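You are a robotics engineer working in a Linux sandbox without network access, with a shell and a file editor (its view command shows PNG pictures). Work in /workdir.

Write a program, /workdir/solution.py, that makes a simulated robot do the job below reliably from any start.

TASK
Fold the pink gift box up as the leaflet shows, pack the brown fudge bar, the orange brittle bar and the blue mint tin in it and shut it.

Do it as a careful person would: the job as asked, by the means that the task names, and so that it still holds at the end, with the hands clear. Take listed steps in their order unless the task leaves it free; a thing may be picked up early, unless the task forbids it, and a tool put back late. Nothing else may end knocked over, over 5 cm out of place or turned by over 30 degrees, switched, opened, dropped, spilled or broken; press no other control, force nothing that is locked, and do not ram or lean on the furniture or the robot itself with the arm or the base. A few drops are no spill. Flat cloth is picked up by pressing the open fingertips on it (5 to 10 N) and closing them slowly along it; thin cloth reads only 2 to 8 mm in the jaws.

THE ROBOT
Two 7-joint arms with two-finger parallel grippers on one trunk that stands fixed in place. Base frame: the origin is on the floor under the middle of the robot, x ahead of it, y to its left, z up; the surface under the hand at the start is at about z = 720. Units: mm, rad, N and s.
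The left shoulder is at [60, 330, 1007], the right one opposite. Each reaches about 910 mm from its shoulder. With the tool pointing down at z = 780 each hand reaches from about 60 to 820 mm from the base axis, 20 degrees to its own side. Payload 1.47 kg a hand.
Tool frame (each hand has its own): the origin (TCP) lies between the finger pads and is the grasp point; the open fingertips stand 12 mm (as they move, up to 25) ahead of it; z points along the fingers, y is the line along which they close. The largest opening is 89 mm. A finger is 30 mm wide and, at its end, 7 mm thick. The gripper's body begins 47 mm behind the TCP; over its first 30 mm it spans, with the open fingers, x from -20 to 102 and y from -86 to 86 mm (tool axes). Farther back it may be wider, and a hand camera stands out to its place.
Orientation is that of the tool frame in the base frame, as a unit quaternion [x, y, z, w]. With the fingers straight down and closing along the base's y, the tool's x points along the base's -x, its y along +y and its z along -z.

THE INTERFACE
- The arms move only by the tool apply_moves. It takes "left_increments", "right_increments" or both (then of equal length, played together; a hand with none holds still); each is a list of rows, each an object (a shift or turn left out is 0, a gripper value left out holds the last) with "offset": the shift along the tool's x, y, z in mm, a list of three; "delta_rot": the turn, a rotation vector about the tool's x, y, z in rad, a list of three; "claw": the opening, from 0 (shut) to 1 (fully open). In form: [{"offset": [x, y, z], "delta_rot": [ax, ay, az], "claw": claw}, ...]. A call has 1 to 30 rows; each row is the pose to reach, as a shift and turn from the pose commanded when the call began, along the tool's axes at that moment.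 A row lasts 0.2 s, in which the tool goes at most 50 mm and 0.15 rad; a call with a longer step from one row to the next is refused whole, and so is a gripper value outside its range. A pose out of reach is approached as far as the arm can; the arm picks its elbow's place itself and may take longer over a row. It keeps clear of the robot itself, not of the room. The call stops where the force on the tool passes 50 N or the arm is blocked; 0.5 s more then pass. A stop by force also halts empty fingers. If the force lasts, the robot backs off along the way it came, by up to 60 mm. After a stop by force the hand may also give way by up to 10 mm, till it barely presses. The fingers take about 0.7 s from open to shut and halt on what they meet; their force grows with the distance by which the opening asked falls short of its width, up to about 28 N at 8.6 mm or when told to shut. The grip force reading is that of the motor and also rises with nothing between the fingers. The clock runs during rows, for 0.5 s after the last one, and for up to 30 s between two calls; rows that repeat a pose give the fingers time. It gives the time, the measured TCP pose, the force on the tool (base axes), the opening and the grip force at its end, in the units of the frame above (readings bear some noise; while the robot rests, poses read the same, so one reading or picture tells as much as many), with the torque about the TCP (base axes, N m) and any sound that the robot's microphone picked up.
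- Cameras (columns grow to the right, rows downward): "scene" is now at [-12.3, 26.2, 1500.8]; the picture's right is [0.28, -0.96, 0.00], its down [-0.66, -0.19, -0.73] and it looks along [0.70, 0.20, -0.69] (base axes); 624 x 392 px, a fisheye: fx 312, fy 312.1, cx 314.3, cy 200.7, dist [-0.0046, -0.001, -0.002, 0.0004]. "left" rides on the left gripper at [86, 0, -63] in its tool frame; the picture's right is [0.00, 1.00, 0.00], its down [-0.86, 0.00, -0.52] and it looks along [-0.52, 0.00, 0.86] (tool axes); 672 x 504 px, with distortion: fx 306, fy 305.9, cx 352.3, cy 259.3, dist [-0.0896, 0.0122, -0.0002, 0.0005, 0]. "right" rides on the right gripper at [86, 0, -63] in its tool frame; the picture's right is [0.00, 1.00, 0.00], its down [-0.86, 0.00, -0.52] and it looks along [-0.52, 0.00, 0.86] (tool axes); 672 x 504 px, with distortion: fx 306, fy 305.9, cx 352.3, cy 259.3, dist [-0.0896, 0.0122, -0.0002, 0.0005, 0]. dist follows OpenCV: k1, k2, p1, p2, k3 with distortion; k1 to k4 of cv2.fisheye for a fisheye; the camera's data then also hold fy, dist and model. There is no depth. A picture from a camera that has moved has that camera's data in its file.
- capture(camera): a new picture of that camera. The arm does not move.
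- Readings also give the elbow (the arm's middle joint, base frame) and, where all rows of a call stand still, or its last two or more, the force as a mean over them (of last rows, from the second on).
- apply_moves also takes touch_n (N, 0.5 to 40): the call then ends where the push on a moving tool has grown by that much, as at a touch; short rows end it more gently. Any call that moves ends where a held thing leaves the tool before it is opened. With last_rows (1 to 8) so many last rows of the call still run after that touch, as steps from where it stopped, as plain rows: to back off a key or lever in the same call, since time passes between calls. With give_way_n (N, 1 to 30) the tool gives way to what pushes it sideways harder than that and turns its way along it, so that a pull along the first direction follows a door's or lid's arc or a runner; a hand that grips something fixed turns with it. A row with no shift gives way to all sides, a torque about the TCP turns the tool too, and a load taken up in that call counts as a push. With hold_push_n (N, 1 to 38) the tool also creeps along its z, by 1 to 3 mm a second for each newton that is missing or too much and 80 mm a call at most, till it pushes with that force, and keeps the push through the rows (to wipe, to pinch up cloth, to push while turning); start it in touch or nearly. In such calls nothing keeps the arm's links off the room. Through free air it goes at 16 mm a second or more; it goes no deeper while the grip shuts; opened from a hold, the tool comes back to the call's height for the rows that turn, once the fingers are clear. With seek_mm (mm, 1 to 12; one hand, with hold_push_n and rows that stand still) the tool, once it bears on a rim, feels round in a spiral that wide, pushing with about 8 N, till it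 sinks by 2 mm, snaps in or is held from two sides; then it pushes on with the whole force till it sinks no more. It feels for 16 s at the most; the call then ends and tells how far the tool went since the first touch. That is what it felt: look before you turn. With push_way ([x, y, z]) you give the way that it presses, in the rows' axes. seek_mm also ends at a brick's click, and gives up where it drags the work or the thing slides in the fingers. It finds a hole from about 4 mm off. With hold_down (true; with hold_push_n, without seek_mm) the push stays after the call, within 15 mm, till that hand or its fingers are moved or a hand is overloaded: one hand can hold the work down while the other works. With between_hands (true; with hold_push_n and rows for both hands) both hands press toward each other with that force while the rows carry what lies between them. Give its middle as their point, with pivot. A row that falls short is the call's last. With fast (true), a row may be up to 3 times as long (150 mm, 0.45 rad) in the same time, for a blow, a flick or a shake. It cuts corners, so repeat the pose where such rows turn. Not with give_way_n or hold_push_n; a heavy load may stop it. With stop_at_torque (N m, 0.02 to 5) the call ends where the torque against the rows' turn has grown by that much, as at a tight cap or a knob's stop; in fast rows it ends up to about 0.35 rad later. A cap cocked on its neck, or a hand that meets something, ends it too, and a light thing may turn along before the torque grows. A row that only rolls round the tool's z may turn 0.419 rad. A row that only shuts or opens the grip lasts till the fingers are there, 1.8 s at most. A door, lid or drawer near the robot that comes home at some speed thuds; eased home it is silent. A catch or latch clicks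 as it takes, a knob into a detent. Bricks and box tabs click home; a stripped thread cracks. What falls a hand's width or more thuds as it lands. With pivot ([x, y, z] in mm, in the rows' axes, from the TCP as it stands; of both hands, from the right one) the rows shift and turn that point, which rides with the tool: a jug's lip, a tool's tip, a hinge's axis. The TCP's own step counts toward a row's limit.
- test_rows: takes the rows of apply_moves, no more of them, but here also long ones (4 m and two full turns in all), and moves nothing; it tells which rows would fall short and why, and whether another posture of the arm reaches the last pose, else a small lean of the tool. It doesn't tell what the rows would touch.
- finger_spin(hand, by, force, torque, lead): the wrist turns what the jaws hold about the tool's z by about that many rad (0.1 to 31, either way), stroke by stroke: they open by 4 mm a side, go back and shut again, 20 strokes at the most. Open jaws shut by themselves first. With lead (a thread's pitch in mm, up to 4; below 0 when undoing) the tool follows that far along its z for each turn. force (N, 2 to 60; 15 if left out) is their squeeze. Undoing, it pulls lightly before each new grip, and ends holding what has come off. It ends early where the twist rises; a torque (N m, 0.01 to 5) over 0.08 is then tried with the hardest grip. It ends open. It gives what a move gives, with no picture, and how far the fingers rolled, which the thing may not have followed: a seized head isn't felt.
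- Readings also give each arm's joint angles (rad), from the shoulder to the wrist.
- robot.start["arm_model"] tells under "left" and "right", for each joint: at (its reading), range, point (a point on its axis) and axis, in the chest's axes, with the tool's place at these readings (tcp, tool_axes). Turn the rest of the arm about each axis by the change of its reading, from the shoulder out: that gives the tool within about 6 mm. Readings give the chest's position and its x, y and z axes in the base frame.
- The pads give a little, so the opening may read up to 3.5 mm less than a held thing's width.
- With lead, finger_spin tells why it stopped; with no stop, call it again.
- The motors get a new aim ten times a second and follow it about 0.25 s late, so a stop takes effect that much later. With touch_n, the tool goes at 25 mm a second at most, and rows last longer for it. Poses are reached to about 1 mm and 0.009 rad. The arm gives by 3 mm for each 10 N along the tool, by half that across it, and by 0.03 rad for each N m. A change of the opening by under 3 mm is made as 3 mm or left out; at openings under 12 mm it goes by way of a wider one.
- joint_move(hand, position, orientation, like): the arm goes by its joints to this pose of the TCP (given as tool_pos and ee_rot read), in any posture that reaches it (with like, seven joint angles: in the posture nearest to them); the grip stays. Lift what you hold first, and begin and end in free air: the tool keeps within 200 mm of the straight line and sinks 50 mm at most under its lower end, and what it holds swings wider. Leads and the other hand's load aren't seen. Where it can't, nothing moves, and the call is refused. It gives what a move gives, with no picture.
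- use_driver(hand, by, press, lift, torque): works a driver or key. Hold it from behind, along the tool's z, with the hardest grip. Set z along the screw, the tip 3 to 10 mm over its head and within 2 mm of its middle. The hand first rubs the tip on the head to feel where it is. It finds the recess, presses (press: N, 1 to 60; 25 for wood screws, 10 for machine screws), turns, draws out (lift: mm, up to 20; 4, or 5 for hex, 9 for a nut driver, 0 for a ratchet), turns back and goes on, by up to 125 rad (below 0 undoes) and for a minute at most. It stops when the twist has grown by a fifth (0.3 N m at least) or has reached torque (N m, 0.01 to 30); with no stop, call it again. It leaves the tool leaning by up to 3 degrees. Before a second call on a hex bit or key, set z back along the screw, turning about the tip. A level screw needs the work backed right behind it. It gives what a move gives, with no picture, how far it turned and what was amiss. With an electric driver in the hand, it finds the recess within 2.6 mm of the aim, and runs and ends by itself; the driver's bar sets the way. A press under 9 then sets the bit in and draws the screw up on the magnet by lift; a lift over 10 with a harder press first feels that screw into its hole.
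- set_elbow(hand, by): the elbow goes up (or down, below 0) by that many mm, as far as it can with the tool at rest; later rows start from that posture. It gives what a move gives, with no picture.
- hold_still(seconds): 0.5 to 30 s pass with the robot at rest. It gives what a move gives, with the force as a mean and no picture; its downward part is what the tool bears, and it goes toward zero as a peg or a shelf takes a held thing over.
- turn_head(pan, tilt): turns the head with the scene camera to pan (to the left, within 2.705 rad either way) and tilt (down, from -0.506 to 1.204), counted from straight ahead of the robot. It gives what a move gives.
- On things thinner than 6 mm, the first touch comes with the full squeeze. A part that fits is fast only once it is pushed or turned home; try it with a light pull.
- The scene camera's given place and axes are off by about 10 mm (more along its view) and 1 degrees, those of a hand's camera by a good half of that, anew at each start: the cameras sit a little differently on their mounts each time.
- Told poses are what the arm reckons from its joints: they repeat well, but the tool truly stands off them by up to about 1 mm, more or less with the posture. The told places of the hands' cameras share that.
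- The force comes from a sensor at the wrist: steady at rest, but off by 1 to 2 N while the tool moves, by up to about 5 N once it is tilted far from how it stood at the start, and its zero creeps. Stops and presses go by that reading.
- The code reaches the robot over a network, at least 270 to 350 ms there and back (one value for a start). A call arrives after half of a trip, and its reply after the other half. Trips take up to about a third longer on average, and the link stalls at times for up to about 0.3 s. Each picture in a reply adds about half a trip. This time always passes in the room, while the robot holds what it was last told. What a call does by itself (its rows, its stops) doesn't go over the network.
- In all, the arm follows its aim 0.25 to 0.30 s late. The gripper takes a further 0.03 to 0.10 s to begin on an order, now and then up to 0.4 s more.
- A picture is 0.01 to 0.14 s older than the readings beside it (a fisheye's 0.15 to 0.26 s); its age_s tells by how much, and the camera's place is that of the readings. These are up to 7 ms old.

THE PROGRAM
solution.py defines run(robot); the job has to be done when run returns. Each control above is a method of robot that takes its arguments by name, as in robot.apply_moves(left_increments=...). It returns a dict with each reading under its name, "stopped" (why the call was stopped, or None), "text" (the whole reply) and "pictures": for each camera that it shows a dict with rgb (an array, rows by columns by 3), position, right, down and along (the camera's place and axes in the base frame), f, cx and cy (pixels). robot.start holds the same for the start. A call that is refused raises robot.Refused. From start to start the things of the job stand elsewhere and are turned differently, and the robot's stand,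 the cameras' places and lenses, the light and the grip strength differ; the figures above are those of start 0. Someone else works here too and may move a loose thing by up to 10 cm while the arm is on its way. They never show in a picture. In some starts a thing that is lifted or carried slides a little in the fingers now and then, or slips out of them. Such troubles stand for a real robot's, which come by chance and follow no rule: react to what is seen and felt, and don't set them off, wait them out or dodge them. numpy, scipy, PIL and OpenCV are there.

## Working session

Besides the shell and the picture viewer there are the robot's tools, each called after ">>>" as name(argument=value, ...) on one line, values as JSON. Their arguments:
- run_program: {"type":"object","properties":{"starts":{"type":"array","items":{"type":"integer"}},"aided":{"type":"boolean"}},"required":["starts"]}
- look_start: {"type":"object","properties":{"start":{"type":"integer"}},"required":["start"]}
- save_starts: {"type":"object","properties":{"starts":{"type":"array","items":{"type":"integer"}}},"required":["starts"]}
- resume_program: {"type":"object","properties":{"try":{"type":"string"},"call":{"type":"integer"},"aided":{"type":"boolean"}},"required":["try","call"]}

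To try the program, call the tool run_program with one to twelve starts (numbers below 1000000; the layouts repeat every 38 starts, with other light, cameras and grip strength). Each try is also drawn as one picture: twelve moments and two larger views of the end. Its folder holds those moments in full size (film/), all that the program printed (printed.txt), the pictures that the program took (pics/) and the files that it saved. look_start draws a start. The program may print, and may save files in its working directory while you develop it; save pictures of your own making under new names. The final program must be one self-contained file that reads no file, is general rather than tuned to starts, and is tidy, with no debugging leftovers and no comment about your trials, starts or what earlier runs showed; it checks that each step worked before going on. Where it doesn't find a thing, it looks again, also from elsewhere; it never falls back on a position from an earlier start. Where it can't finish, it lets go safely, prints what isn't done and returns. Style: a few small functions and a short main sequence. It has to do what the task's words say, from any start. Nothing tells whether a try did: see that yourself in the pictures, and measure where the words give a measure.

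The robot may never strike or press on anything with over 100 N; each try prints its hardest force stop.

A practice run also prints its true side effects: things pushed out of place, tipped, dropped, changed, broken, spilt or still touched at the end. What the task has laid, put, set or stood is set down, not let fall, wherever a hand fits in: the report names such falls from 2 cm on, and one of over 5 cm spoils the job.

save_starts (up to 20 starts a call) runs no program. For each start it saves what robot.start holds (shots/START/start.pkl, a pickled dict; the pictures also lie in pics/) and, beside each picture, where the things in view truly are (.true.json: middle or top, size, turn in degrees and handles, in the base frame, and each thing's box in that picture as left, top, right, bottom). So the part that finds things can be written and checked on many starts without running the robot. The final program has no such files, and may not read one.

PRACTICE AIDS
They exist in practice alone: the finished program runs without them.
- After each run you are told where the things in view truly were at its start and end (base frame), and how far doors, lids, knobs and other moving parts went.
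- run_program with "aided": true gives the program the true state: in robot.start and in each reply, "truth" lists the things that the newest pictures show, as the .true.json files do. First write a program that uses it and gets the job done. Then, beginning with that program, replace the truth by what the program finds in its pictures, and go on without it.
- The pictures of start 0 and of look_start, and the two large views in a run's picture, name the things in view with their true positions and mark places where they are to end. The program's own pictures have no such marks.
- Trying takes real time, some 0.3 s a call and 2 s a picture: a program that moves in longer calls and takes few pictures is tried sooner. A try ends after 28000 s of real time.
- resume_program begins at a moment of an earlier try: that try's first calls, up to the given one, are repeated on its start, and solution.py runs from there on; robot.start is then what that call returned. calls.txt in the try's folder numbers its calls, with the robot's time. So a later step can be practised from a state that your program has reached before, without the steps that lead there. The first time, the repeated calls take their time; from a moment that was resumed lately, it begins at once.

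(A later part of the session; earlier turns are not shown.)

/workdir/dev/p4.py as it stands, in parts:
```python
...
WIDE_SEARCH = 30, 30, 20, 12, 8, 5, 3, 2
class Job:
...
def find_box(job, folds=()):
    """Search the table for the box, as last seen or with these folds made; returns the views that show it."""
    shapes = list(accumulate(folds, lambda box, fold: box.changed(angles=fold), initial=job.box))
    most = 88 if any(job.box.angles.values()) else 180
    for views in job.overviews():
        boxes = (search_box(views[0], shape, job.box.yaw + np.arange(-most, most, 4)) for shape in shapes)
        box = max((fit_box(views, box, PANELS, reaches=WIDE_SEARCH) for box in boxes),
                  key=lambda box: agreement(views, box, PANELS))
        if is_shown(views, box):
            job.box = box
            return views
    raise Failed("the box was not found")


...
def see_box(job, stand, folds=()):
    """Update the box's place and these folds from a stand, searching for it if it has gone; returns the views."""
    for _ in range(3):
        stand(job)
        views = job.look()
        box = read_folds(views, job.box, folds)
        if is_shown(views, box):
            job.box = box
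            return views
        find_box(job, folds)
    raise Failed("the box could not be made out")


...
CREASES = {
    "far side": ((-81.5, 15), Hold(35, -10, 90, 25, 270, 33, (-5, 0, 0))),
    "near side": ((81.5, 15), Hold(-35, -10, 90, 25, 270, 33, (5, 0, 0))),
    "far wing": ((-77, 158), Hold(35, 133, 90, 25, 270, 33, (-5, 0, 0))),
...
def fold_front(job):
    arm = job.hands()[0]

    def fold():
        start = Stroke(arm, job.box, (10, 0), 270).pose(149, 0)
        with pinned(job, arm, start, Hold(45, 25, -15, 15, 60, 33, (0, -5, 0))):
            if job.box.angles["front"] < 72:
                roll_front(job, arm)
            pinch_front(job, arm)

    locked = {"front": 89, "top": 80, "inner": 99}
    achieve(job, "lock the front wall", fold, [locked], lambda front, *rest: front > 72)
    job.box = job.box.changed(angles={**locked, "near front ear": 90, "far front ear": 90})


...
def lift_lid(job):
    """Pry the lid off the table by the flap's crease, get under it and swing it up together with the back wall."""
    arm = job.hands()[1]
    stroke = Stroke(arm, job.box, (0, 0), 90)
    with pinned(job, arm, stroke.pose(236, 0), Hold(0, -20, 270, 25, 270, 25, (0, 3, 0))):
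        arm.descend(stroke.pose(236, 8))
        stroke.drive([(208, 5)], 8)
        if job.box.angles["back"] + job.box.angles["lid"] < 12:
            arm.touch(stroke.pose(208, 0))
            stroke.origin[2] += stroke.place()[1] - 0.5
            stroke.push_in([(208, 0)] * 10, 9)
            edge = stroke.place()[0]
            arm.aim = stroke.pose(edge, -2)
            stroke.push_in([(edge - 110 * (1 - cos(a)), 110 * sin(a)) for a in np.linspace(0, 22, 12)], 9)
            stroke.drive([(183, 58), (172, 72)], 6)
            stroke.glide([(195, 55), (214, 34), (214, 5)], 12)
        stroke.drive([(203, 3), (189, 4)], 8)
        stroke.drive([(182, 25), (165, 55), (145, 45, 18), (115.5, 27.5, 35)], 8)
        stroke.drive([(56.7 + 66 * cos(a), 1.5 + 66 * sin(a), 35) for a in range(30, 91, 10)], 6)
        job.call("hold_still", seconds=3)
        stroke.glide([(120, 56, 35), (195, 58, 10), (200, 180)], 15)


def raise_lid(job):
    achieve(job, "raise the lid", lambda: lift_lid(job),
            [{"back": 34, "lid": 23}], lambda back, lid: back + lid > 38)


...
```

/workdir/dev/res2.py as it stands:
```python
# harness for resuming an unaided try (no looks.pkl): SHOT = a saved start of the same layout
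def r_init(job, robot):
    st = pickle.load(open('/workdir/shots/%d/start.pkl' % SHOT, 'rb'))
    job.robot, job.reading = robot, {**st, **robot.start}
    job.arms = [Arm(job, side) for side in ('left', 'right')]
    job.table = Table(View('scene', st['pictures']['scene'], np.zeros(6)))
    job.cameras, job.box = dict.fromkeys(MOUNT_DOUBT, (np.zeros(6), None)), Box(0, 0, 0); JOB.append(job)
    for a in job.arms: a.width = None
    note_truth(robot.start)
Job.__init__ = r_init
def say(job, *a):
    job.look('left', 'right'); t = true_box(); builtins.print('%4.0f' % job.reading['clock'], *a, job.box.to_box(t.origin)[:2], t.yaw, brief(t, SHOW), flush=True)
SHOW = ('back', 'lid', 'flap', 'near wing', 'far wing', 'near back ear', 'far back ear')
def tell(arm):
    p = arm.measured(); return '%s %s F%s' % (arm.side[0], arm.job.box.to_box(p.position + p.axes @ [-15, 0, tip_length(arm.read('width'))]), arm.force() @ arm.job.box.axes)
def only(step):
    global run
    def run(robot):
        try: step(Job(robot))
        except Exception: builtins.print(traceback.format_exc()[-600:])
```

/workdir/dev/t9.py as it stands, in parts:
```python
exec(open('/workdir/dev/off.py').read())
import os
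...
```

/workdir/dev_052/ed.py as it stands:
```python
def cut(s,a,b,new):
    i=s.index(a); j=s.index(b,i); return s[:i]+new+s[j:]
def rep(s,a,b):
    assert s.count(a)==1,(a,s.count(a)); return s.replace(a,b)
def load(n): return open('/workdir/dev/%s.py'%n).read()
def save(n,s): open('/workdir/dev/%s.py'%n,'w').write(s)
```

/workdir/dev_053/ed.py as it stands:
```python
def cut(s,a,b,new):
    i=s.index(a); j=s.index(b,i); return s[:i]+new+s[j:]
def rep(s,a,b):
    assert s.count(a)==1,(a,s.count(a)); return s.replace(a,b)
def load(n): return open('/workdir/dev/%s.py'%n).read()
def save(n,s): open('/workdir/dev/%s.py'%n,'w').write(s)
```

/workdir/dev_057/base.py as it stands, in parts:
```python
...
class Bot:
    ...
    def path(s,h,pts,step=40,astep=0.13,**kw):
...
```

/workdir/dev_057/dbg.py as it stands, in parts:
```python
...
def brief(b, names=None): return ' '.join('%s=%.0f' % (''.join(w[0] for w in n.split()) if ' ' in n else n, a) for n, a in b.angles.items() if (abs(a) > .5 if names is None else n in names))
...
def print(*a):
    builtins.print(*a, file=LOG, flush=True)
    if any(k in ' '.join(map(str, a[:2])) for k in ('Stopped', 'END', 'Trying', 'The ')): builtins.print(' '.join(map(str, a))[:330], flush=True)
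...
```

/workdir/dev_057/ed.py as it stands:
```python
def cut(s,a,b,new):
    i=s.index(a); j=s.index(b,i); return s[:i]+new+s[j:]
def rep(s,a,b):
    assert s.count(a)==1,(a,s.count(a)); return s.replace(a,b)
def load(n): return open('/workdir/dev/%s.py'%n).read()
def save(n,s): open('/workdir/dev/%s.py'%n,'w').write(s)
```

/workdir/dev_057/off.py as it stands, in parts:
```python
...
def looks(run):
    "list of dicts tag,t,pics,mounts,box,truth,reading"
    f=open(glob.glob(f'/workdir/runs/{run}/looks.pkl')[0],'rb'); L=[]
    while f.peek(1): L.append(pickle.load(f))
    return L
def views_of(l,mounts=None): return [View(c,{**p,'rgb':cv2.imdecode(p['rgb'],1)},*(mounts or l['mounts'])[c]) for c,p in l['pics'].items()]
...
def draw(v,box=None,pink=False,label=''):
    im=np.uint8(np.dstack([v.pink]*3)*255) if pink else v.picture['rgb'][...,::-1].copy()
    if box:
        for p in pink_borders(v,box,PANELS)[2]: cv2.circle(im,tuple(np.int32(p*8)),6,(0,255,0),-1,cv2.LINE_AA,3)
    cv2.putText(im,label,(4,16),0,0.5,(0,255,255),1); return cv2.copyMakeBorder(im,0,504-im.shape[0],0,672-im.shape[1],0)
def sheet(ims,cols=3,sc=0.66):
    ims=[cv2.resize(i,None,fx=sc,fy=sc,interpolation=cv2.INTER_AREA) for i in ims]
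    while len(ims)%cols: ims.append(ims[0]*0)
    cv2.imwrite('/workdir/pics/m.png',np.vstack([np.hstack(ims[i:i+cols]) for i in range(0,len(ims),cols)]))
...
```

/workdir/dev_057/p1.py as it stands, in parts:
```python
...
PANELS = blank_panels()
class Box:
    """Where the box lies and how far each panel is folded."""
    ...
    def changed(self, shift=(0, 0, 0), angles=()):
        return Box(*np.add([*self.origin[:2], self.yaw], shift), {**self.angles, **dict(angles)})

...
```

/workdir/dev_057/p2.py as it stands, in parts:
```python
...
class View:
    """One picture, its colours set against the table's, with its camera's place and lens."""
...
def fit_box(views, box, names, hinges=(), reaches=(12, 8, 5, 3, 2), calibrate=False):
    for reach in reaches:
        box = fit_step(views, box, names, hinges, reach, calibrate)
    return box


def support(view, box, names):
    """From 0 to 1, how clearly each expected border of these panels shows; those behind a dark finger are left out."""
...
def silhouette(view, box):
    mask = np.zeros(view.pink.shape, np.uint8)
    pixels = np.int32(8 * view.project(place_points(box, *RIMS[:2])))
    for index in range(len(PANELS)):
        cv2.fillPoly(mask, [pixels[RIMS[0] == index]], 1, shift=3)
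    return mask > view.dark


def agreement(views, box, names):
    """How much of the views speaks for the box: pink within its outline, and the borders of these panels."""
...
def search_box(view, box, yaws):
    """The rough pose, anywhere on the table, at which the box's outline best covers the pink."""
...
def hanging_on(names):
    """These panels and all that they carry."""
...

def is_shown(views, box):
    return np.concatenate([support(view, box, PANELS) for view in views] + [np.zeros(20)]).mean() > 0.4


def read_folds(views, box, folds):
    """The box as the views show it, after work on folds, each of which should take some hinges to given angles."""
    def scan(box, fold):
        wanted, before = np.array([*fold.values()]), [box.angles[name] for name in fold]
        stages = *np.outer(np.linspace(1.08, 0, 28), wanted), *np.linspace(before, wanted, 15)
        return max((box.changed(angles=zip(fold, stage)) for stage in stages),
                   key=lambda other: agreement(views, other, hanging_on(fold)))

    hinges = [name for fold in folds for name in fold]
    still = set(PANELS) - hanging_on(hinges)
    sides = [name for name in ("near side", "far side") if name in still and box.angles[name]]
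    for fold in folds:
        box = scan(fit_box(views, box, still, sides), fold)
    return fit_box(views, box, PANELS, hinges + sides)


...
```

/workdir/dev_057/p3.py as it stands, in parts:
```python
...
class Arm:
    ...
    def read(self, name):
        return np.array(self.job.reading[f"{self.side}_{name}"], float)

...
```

```bash
cd /workdir && python3 - <<'E'
exec(open('/workdir/dev/ed.py').read())
s=load('p4')
s=rep(s,'for a in range(30, 91, 10)]','for a in np.linspace(30, 84, 7)]')
save('p4',s)
E
cat >> dev/off.py <<'E'
def pic(run,n,mounts=None):
    p=glob.glob(f'/workdir/runs/{run}/pics/{n:03d}_*.png')[0]; c=p[:-4].split('_')[-1]
    d=json.load(open(p[:-3]+'json')); d={k:(np.array(v) if isinstance(v,list) else v) for k,v in d.items()}; d['rgb']=cv2.imread(p)[...,::-1]
    return View(c,d,*(mounts[c] if mounts else (np.zeros(6),None)))
def pic_numbers(run): return [(int(p.split('/')[-1][:3]),p[:-4].split('_')[-1]) for p in sorted(glob.glob(f'/workdir/runs/{run}/pics/*.png'))]
def survey_of(run):
    N=pic_numbers(run); seq=''.join(c[0] for n,c in N); i=seq.rindex('slllrrr')
    views=[pic(run,n) for n,c in N[i:i+7]]
    box=fit_box(views,search_box(views[0],Box(0,0,0),range(0,360,4)),PANELS,reaches=WIDE_SEARCH+(2,2),calibrate=True)
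    return box,{v.camera:(v.mount,v.white) for v in views}
E
cat > dev/t10.py <<'E'
exec(open('/workdir/dev/off.py').read())
R='057_start79'; box,M=survey_of(R); print(box.origin,box.yaw)
A={'front':89,'top':80,'inner':99,'flap':55,'near side':91,'far side':91,'near wing':94,'far wing':100,'near front ear':90,'far front ear':90,'near back ear':89,'far back ear':86}
b=Box(546,-26,180,A)
def sc(views,b):
    out=[]
    for v in views:
        s=support(v,b,PANELS); m=silhouette(v,b); out.append('%s %d %.2f'%(v.camera[0],len(s),s.mean()))
    return '%.2f'%np.concatenate([support(v,b,PANELS) for v in views]+[np.zeros(20)]).mean(),out,round(agreement(views,b,PANELS))
H=('back','lid','flap')
v=[pic(R,n,M) for n in (449,450,451)]; b=read_folds(v,b,[{'back':34,'lid':23}]); print(b.origin,b.yaw,brief(b,H),sc(v,b))
v=[pic(R,n,M) for n in (579,580,581)]; b=read_folds(v,b,[]); print(b.origin,b.yaw,brief(b,H),sc(v,b))
folds=[{"back": 87, "lid": 95, "flap": 85}]
v=[pic(R,n,M) for n in (614,615,616)]; c=read_folds(v,b,folds); print(c.origin,c.yaw,brief(c,H),sc(v,c))
v=[pic(R,n,M) for n in (620,621,622)]
for sh in (b,b.changed(angles=folds[0])):
    c=fit_box(v,search_box(v[0],sh,180+np.arange(-88,88,4)),PANELS,reaches=WIDE_SEARCH); print(c.origin,c.yaw,brief(c,H),sc(v,c))
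ims=[draw(x,c) for x in v]
t=Box(544,43,181,{**A,'back':13,'lid':74}); print('true',sc(v,t))
v=[pic(R,n,M) for n in (625,626,627)]; c=read_folds(v,c,folds); print(c.origin,c.yaw,brief(c,H),sc(v,c)); print('true',sc(v,t))
sheet(ims+[draw(x,c) for x in v])
E
python3 dev/t10.py
cat > dev/t11.py <<'E'
exec(open('/workdir/dev/off.py').read())
import os,collections
S=collections.defaultdict(list)
for r in sorted(glob.glob('/workdir/runs/053_*')):
    L=looks(os.path.basename(r))
    for i,l in enumerate(L[:-1]):
        tag=l['tag'].split('/')
        if tag[-1]=='see_box': v=views_of(l); k=tag[-2]; b=Box(*L[i+1]['box'])
        elif tag[-1]=='check_box': v=views_of(l); k='check '+tag[-2]; b=fit_box(v,Box(*l['box']),PANELS)
        elif tag[-2:]==['find_box','overviews']: v=views_of(L[i-1])+views_of(l); k='find'; b=Box(*L[i+1]['box'])
        else: continue
        S[k].append(np.concatenate([support(x,b,PANELS) for x in v]+[np.zeros(20)]).mean())
for k,v in S.items(): print(k,len(v),' '.join('%.2f'%x for x in sorted(v)[:6]),'med %.2f'%np.median(v))
E
python3 dev/t11.py
```

```text
[534.1 -21.7 720. ] 179.83508355964597
[544.5 -27.4 720. ] 180.0004562951069 back=21 lid=29 flap=55 ('0.81', ['s 171 0.93', 'l 110 0.99', 'r 177 0.66'], 1221)
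[544.3 -27.  720. ] 180.13120037678624 back=21 lid=29 flap=55 ('0.75', ['s 163 0.90', 'l 197 0.72', 'r 192 0.74'], 950)
[546.5 -18.9 720. ] 180.8737798455506 back=57 lid=64 flap=57 ('0.26', ['s 143 0.30', 'l 143 0.39', 'r 119 0.11'], 222)
[564.3  23.4 720. ] 91.5427649456417 back=21 lid=29 flap=55 ('0.36', ['s 110 0.81', 'l 214 0.28', 'r 208 0.24'], 49)
[520.4  21.2 720. ] 91.8930533575007 back=87 lid=95 flap=85 ('0.56', ['s 108 0.84', 'l 128 0.45', 'r 138 0.53'], 246)
true ('0.92', ['s 170 0.98', 'l 192 0.99', 'r 156 0.90'], 629)
[520.6  23.3 720. ] 91.93852903377429 back=93 lid=100 flap=92 ('0.42', ['s 97 0.61', 'l 105 0.24', 'r 109 0.49'], 259)
true ('0.72', ['s 170 0.36', 'l 196 0.91', 'r 154 0.96'], 730)
find 82 0.12 0.12 0.15 0.55 0.55 0.58 med 0.92
check pinned 108 0.67 0.73 0.74 0.74 0.74 0.76 med 0.83
fold_sides 24 0.86 0.86 0.86 0.88 0.88 0.88 med 0.90
fold_ears 24 0.87 0.88 0.88 0.88 0.89 0.89 med 0.92
fold_front 12 0.86 0.89 0.91 0.91 0.91 0.93 med 0.93
fold_lid_edges 36 0.91 0.91 0.91 0.91 0.92 0.92 med 0.94
raise_lid 12 0.85 0.87 0.87 0.87 0.87 0.89 med 0.89
look_inside 61 0.88 0.88 0.88 0.88 0.88 0.89 med 0.92
check carry 36 0.54 0.60 0.61 0.69 0.71 0.72 med 0.78
check close_lid 12 0.86 0.87 0.87 0.88 0.88 0.88 med 0.88
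shut_box 12 0.12 0.81 0.85 0.87 0.87 0.87 med 0.88
```

```bash
cd /workdir && python3 - <<'E'
exec(open('/workdir/dev/ed.py').read())
s=load('p2')
s=cut(s,'def is_shown(','    hinges = [name for fold','''def is_shown(views, box, least=0.4):
    return np.concatenate([support(view, box, PANELS) for view in views] + [np.zeros(20)]).mean() > least


def scan_fold(views, box, fold):
    """The box with the fold as far made as the views show, and shared out between its first two hinges."""
    def best(stages):
        return max(stages, key=lambda stage: agreement(views, box.changed(angles=zip(fold, stage)), hanging_on(fold)))

    wanted, before = np.array([*fold.values()]), [box.angles[name] for name in fold]
    stage = best([*np.outer(np.linspace(1.08, 0, 28), wanted), *np.linspace(before, wanted, 15)])
    for trade in np.diff(np.eye(len(fold)), axis=0)[:1]:
        stage = best(stage + np.outer(range(-48, 49, 6), trade))
    return box.changed(angles=zip(fold, stage))


def read_folds(views, box, folds):
    """The box as the views show it, after work on folds, each of which should take some hinges to given angles."""
''')
s=rep(s,'box = scan(fit_box(views, box, still, sides), fold)','box = scan_fold(views, fit_box(views, box, still, sides), fold)')
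save('p2',s)
s=load('p4')
s=rep(s,'most = 88 if','most = 60 if')
s=rep(s,'''        box = read_folds(views, job.box, folds)
        if is_shown(views, box):''','''        box = read_folds(views, job.box, folds)
        if is_shown(views, box, 0.6):''')
s=rep(s,'lambda back, lid: back + lid > 38','lambda back, lid: back > 20 and back + lid > 38')
save('p4',s)
E
sed -i 's/arange(-88,88,4)/arange(-60,60,4)/' dev/t10.py; python3 dev/t10.py; cat dev/tv3.py
```

```text
[534.1 -21.7 720. ] 179.83508355964597
[545.  -27.5 720. ] 180.21569981401277 back=10 lid=43 flap=55 ('0.86', ['s 171 0.98', 'l 113 0.99', 'r 162 0.75'], 1263)
[544.3 -27.  720. ] 180.37220510068508 back=10 lid=43 flap=55 ('0.94', ['s 161 0.98', 'l 195 1.00', 'r 173 0.96'], 1074)
[546.5 -21.3 720. ] 180.77615225856457 back=69 lid=53 flap=60 ('0.26', ['s 138 0.29', 'l 146 0.38', 'r 120 0.12'], 218)
[542.9  53.5 720. ] 186.32604913306383 back=10 lid=43 flap=55 ('0.38', ['s 168 0.45', 'l 203 0.35', 'r 191 0.40'], 249)
[546.   -5.8 720. ] 182.93270329290263 back=87 lid=95 flap=85 ('0.37', ['s 109 0.63', 'l 128 0.29', 'r 129 0.28'], 148)
true ('0.92', ['s 170 0.98', 'l 192 0.99', 'r 156 0.90'], 629)
[545.4  -3.6 720. ] 181.63827867544555 back=61 lid=56 flap=52 ('0.27', ['s 141 0.13', 'l 149 0.38', 'r 87 0.37'], 215)
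true ('0.72', ['s 170 0.36', 'l 196 0.91', 'r 154 0.96'], 730)
exec(open('/workdir/dev/off.py').read())
def wanted_for(tag,t,prev):
    ch=lambda n: abs(t.angles[n]-prev.angles[n])
    if 'look_inside' in tag: return {}
    if 'fold_sides' in tag:
        s='near' if t.angles['near side']>5 else 'far'; return {s+' side':95,s+' front ear':-42,s+' back ear':-42}
    if 'fold_ears' in tag:
        e='front' if t.angles['near front ear']>0 else 'back'; return {f'near {e} ear':85,f'far {e} ear':85}
    if 'fold_front' in tag: return {'front':89,'top':80,'inner':99}
    if 'fold_lid' in tag: return {'flap':55} if t.angles['flap']>5 else {'near wing':95} if prev.angles['far wing']>5 else {'far wing':95}
    if 'raise_lid' in tag: return {'back':33,'lid':23}
    if 'shut_box' in tag: return {'back':87,'lid':95,'flap':85}
    return {}
for run in sys.argv[1:]:
    L=[l for l in looks(run) if 'see_box' in l['tag']]
    box=prev=truth_of(L[0]); worst=np.zeros(3)
    for l in L:
        t=truth_of(l); V=views_of(l,pickle.load(open(f'/workdir/runs/{run}/cams.pkl','rb')) if glob.glob(f'/workdir/runs/{run}/cams.pkl') else None); w=wanted_for(l['tag'],t,prev); t0=time.time()
        old=box; box=read_folds(V,box,[{n:a for n,a in w.items() if s in n} for s in ('near','far')] if len(w)==2 and 'ear' in str(w) else [w] if w else [])
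        e=np.r_[t.to_box(box.origin)[:2],wrap(box.yaw-t.yaw)]; sh=np.concatenate([support(v,box,PANELS) for v in V]).mean()
        off=np.concatenate([support(v,fit_box(V,box.changed((40,30,10)),PANELS),PANELS) for v in V]).mean() if w else 0
        if not w: worst=np.maximum(worst,abs(e))
        bad=[n for n in w if abs(box.angles[n]-t.angles[n])>4]
        if bad or abs(e).max()>2 or sh<.6 or off>.25: print('%4d'%l['t'],e,'%.2f/%.2f'%(sh,off),'| BAD' if bad else '',brief(box,bad),'true' if bad else '',brief(t,bad))
        prev=t
        if 'look_inside' in l['tag']: box=old
        if box.angles['front']>70: box=box.changed(angles={'front':89,'top':80,'inner':99,'near front ear':90,'far front ear':90})
    print(run,'worst',worst)
```

```bash
cd /workdir && ls dev && cat dev/build.sh && wc -l dev/p*.py
```

```text
base.py
build.sh
cam.py
dbg.py
ed.py
film.py
fp.py
layouts.pkl
mock.py
mockall.sh
mockmc.py
mockplan.py
mont.py
o.py
off.py
p1.py
p2.py
p3.py
p4.py
res.py
res2.py
stats.py
t1.py
t10.py
t11.py
t8.py
t9.py
t_shut.py
tc.py
tv1.py
tv2.py
tv3.py
tv4.py
tv5.py
tv6.py
tv7.py
x.py
# build.sh [truth|vision|final] [extra file]
cd /workdir; cat dev/p1.py dev/p2.py dev/p3.py dev/p4.py > solution.py
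if [ "$1" != final ]; then cat dev/dbg.py >> solution.py; [ "$1" = truth ] && echo "USE_TRUTH = True" >> solution.py || echo "USE_TRUTH = False" >> solution.py; [ -n "$2" ] && cat $2 >> solution.py; fi
python3 -m pyflakes solution.py 2>/dev/null | head; python3 -m py_compile solution.py; wc -l solution.py
Run 039: SHUT WORKS (dev/t1.py ridge/roll/tuck) with flap rest <=62 (82 fails). End state 87/94/85. Creases have +-10deg friction band. backup's last points hit flap with hand (keep lower).
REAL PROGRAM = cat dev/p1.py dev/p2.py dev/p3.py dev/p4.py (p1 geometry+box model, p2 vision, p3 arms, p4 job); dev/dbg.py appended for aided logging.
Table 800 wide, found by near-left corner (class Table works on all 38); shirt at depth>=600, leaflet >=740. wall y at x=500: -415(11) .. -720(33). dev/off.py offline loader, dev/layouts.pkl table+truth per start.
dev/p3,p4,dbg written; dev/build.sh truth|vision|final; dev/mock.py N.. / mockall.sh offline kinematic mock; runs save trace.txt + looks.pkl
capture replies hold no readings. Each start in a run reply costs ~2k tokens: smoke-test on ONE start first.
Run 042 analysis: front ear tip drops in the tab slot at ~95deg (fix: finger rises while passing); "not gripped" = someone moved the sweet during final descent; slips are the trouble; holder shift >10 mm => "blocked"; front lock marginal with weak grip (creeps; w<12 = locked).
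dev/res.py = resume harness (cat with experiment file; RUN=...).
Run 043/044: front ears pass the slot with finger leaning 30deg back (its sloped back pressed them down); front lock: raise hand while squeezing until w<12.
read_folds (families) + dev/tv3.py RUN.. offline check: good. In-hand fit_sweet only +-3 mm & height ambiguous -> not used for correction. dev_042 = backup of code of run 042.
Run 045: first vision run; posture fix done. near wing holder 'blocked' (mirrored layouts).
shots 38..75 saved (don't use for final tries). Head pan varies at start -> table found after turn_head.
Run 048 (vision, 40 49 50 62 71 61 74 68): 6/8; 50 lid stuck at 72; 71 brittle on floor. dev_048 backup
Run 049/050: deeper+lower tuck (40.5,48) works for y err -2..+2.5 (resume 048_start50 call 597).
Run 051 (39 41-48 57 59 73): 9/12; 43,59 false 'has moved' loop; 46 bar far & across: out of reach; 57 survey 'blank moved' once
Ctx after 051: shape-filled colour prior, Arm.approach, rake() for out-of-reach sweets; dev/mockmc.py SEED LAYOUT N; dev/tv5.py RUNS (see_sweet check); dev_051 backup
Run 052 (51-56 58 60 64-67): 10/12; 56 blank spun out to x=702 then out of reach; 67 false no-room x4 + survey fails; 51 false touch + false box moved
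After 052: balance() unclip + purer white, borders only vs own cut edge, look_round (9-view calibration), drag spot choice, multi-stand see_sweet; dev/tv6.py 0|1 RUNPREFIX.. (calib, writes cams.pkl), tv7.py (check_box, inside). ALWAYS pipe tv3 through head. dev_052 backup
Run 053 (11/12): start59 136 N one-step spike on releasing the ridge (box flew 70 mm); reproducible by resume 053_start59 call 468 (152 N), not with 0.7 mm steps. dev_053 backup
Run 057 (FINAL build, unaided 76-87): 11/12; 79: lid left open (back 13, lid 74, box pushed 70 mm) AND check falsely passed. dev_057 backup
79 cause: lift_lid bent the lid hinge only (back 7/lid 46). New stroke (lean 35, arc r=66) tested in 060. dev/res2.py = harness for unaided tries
  150 dev/p1.py
  389 dev/p2.py
  286 dev/p3.py
  804 dev/p4.py
 1629 total
```

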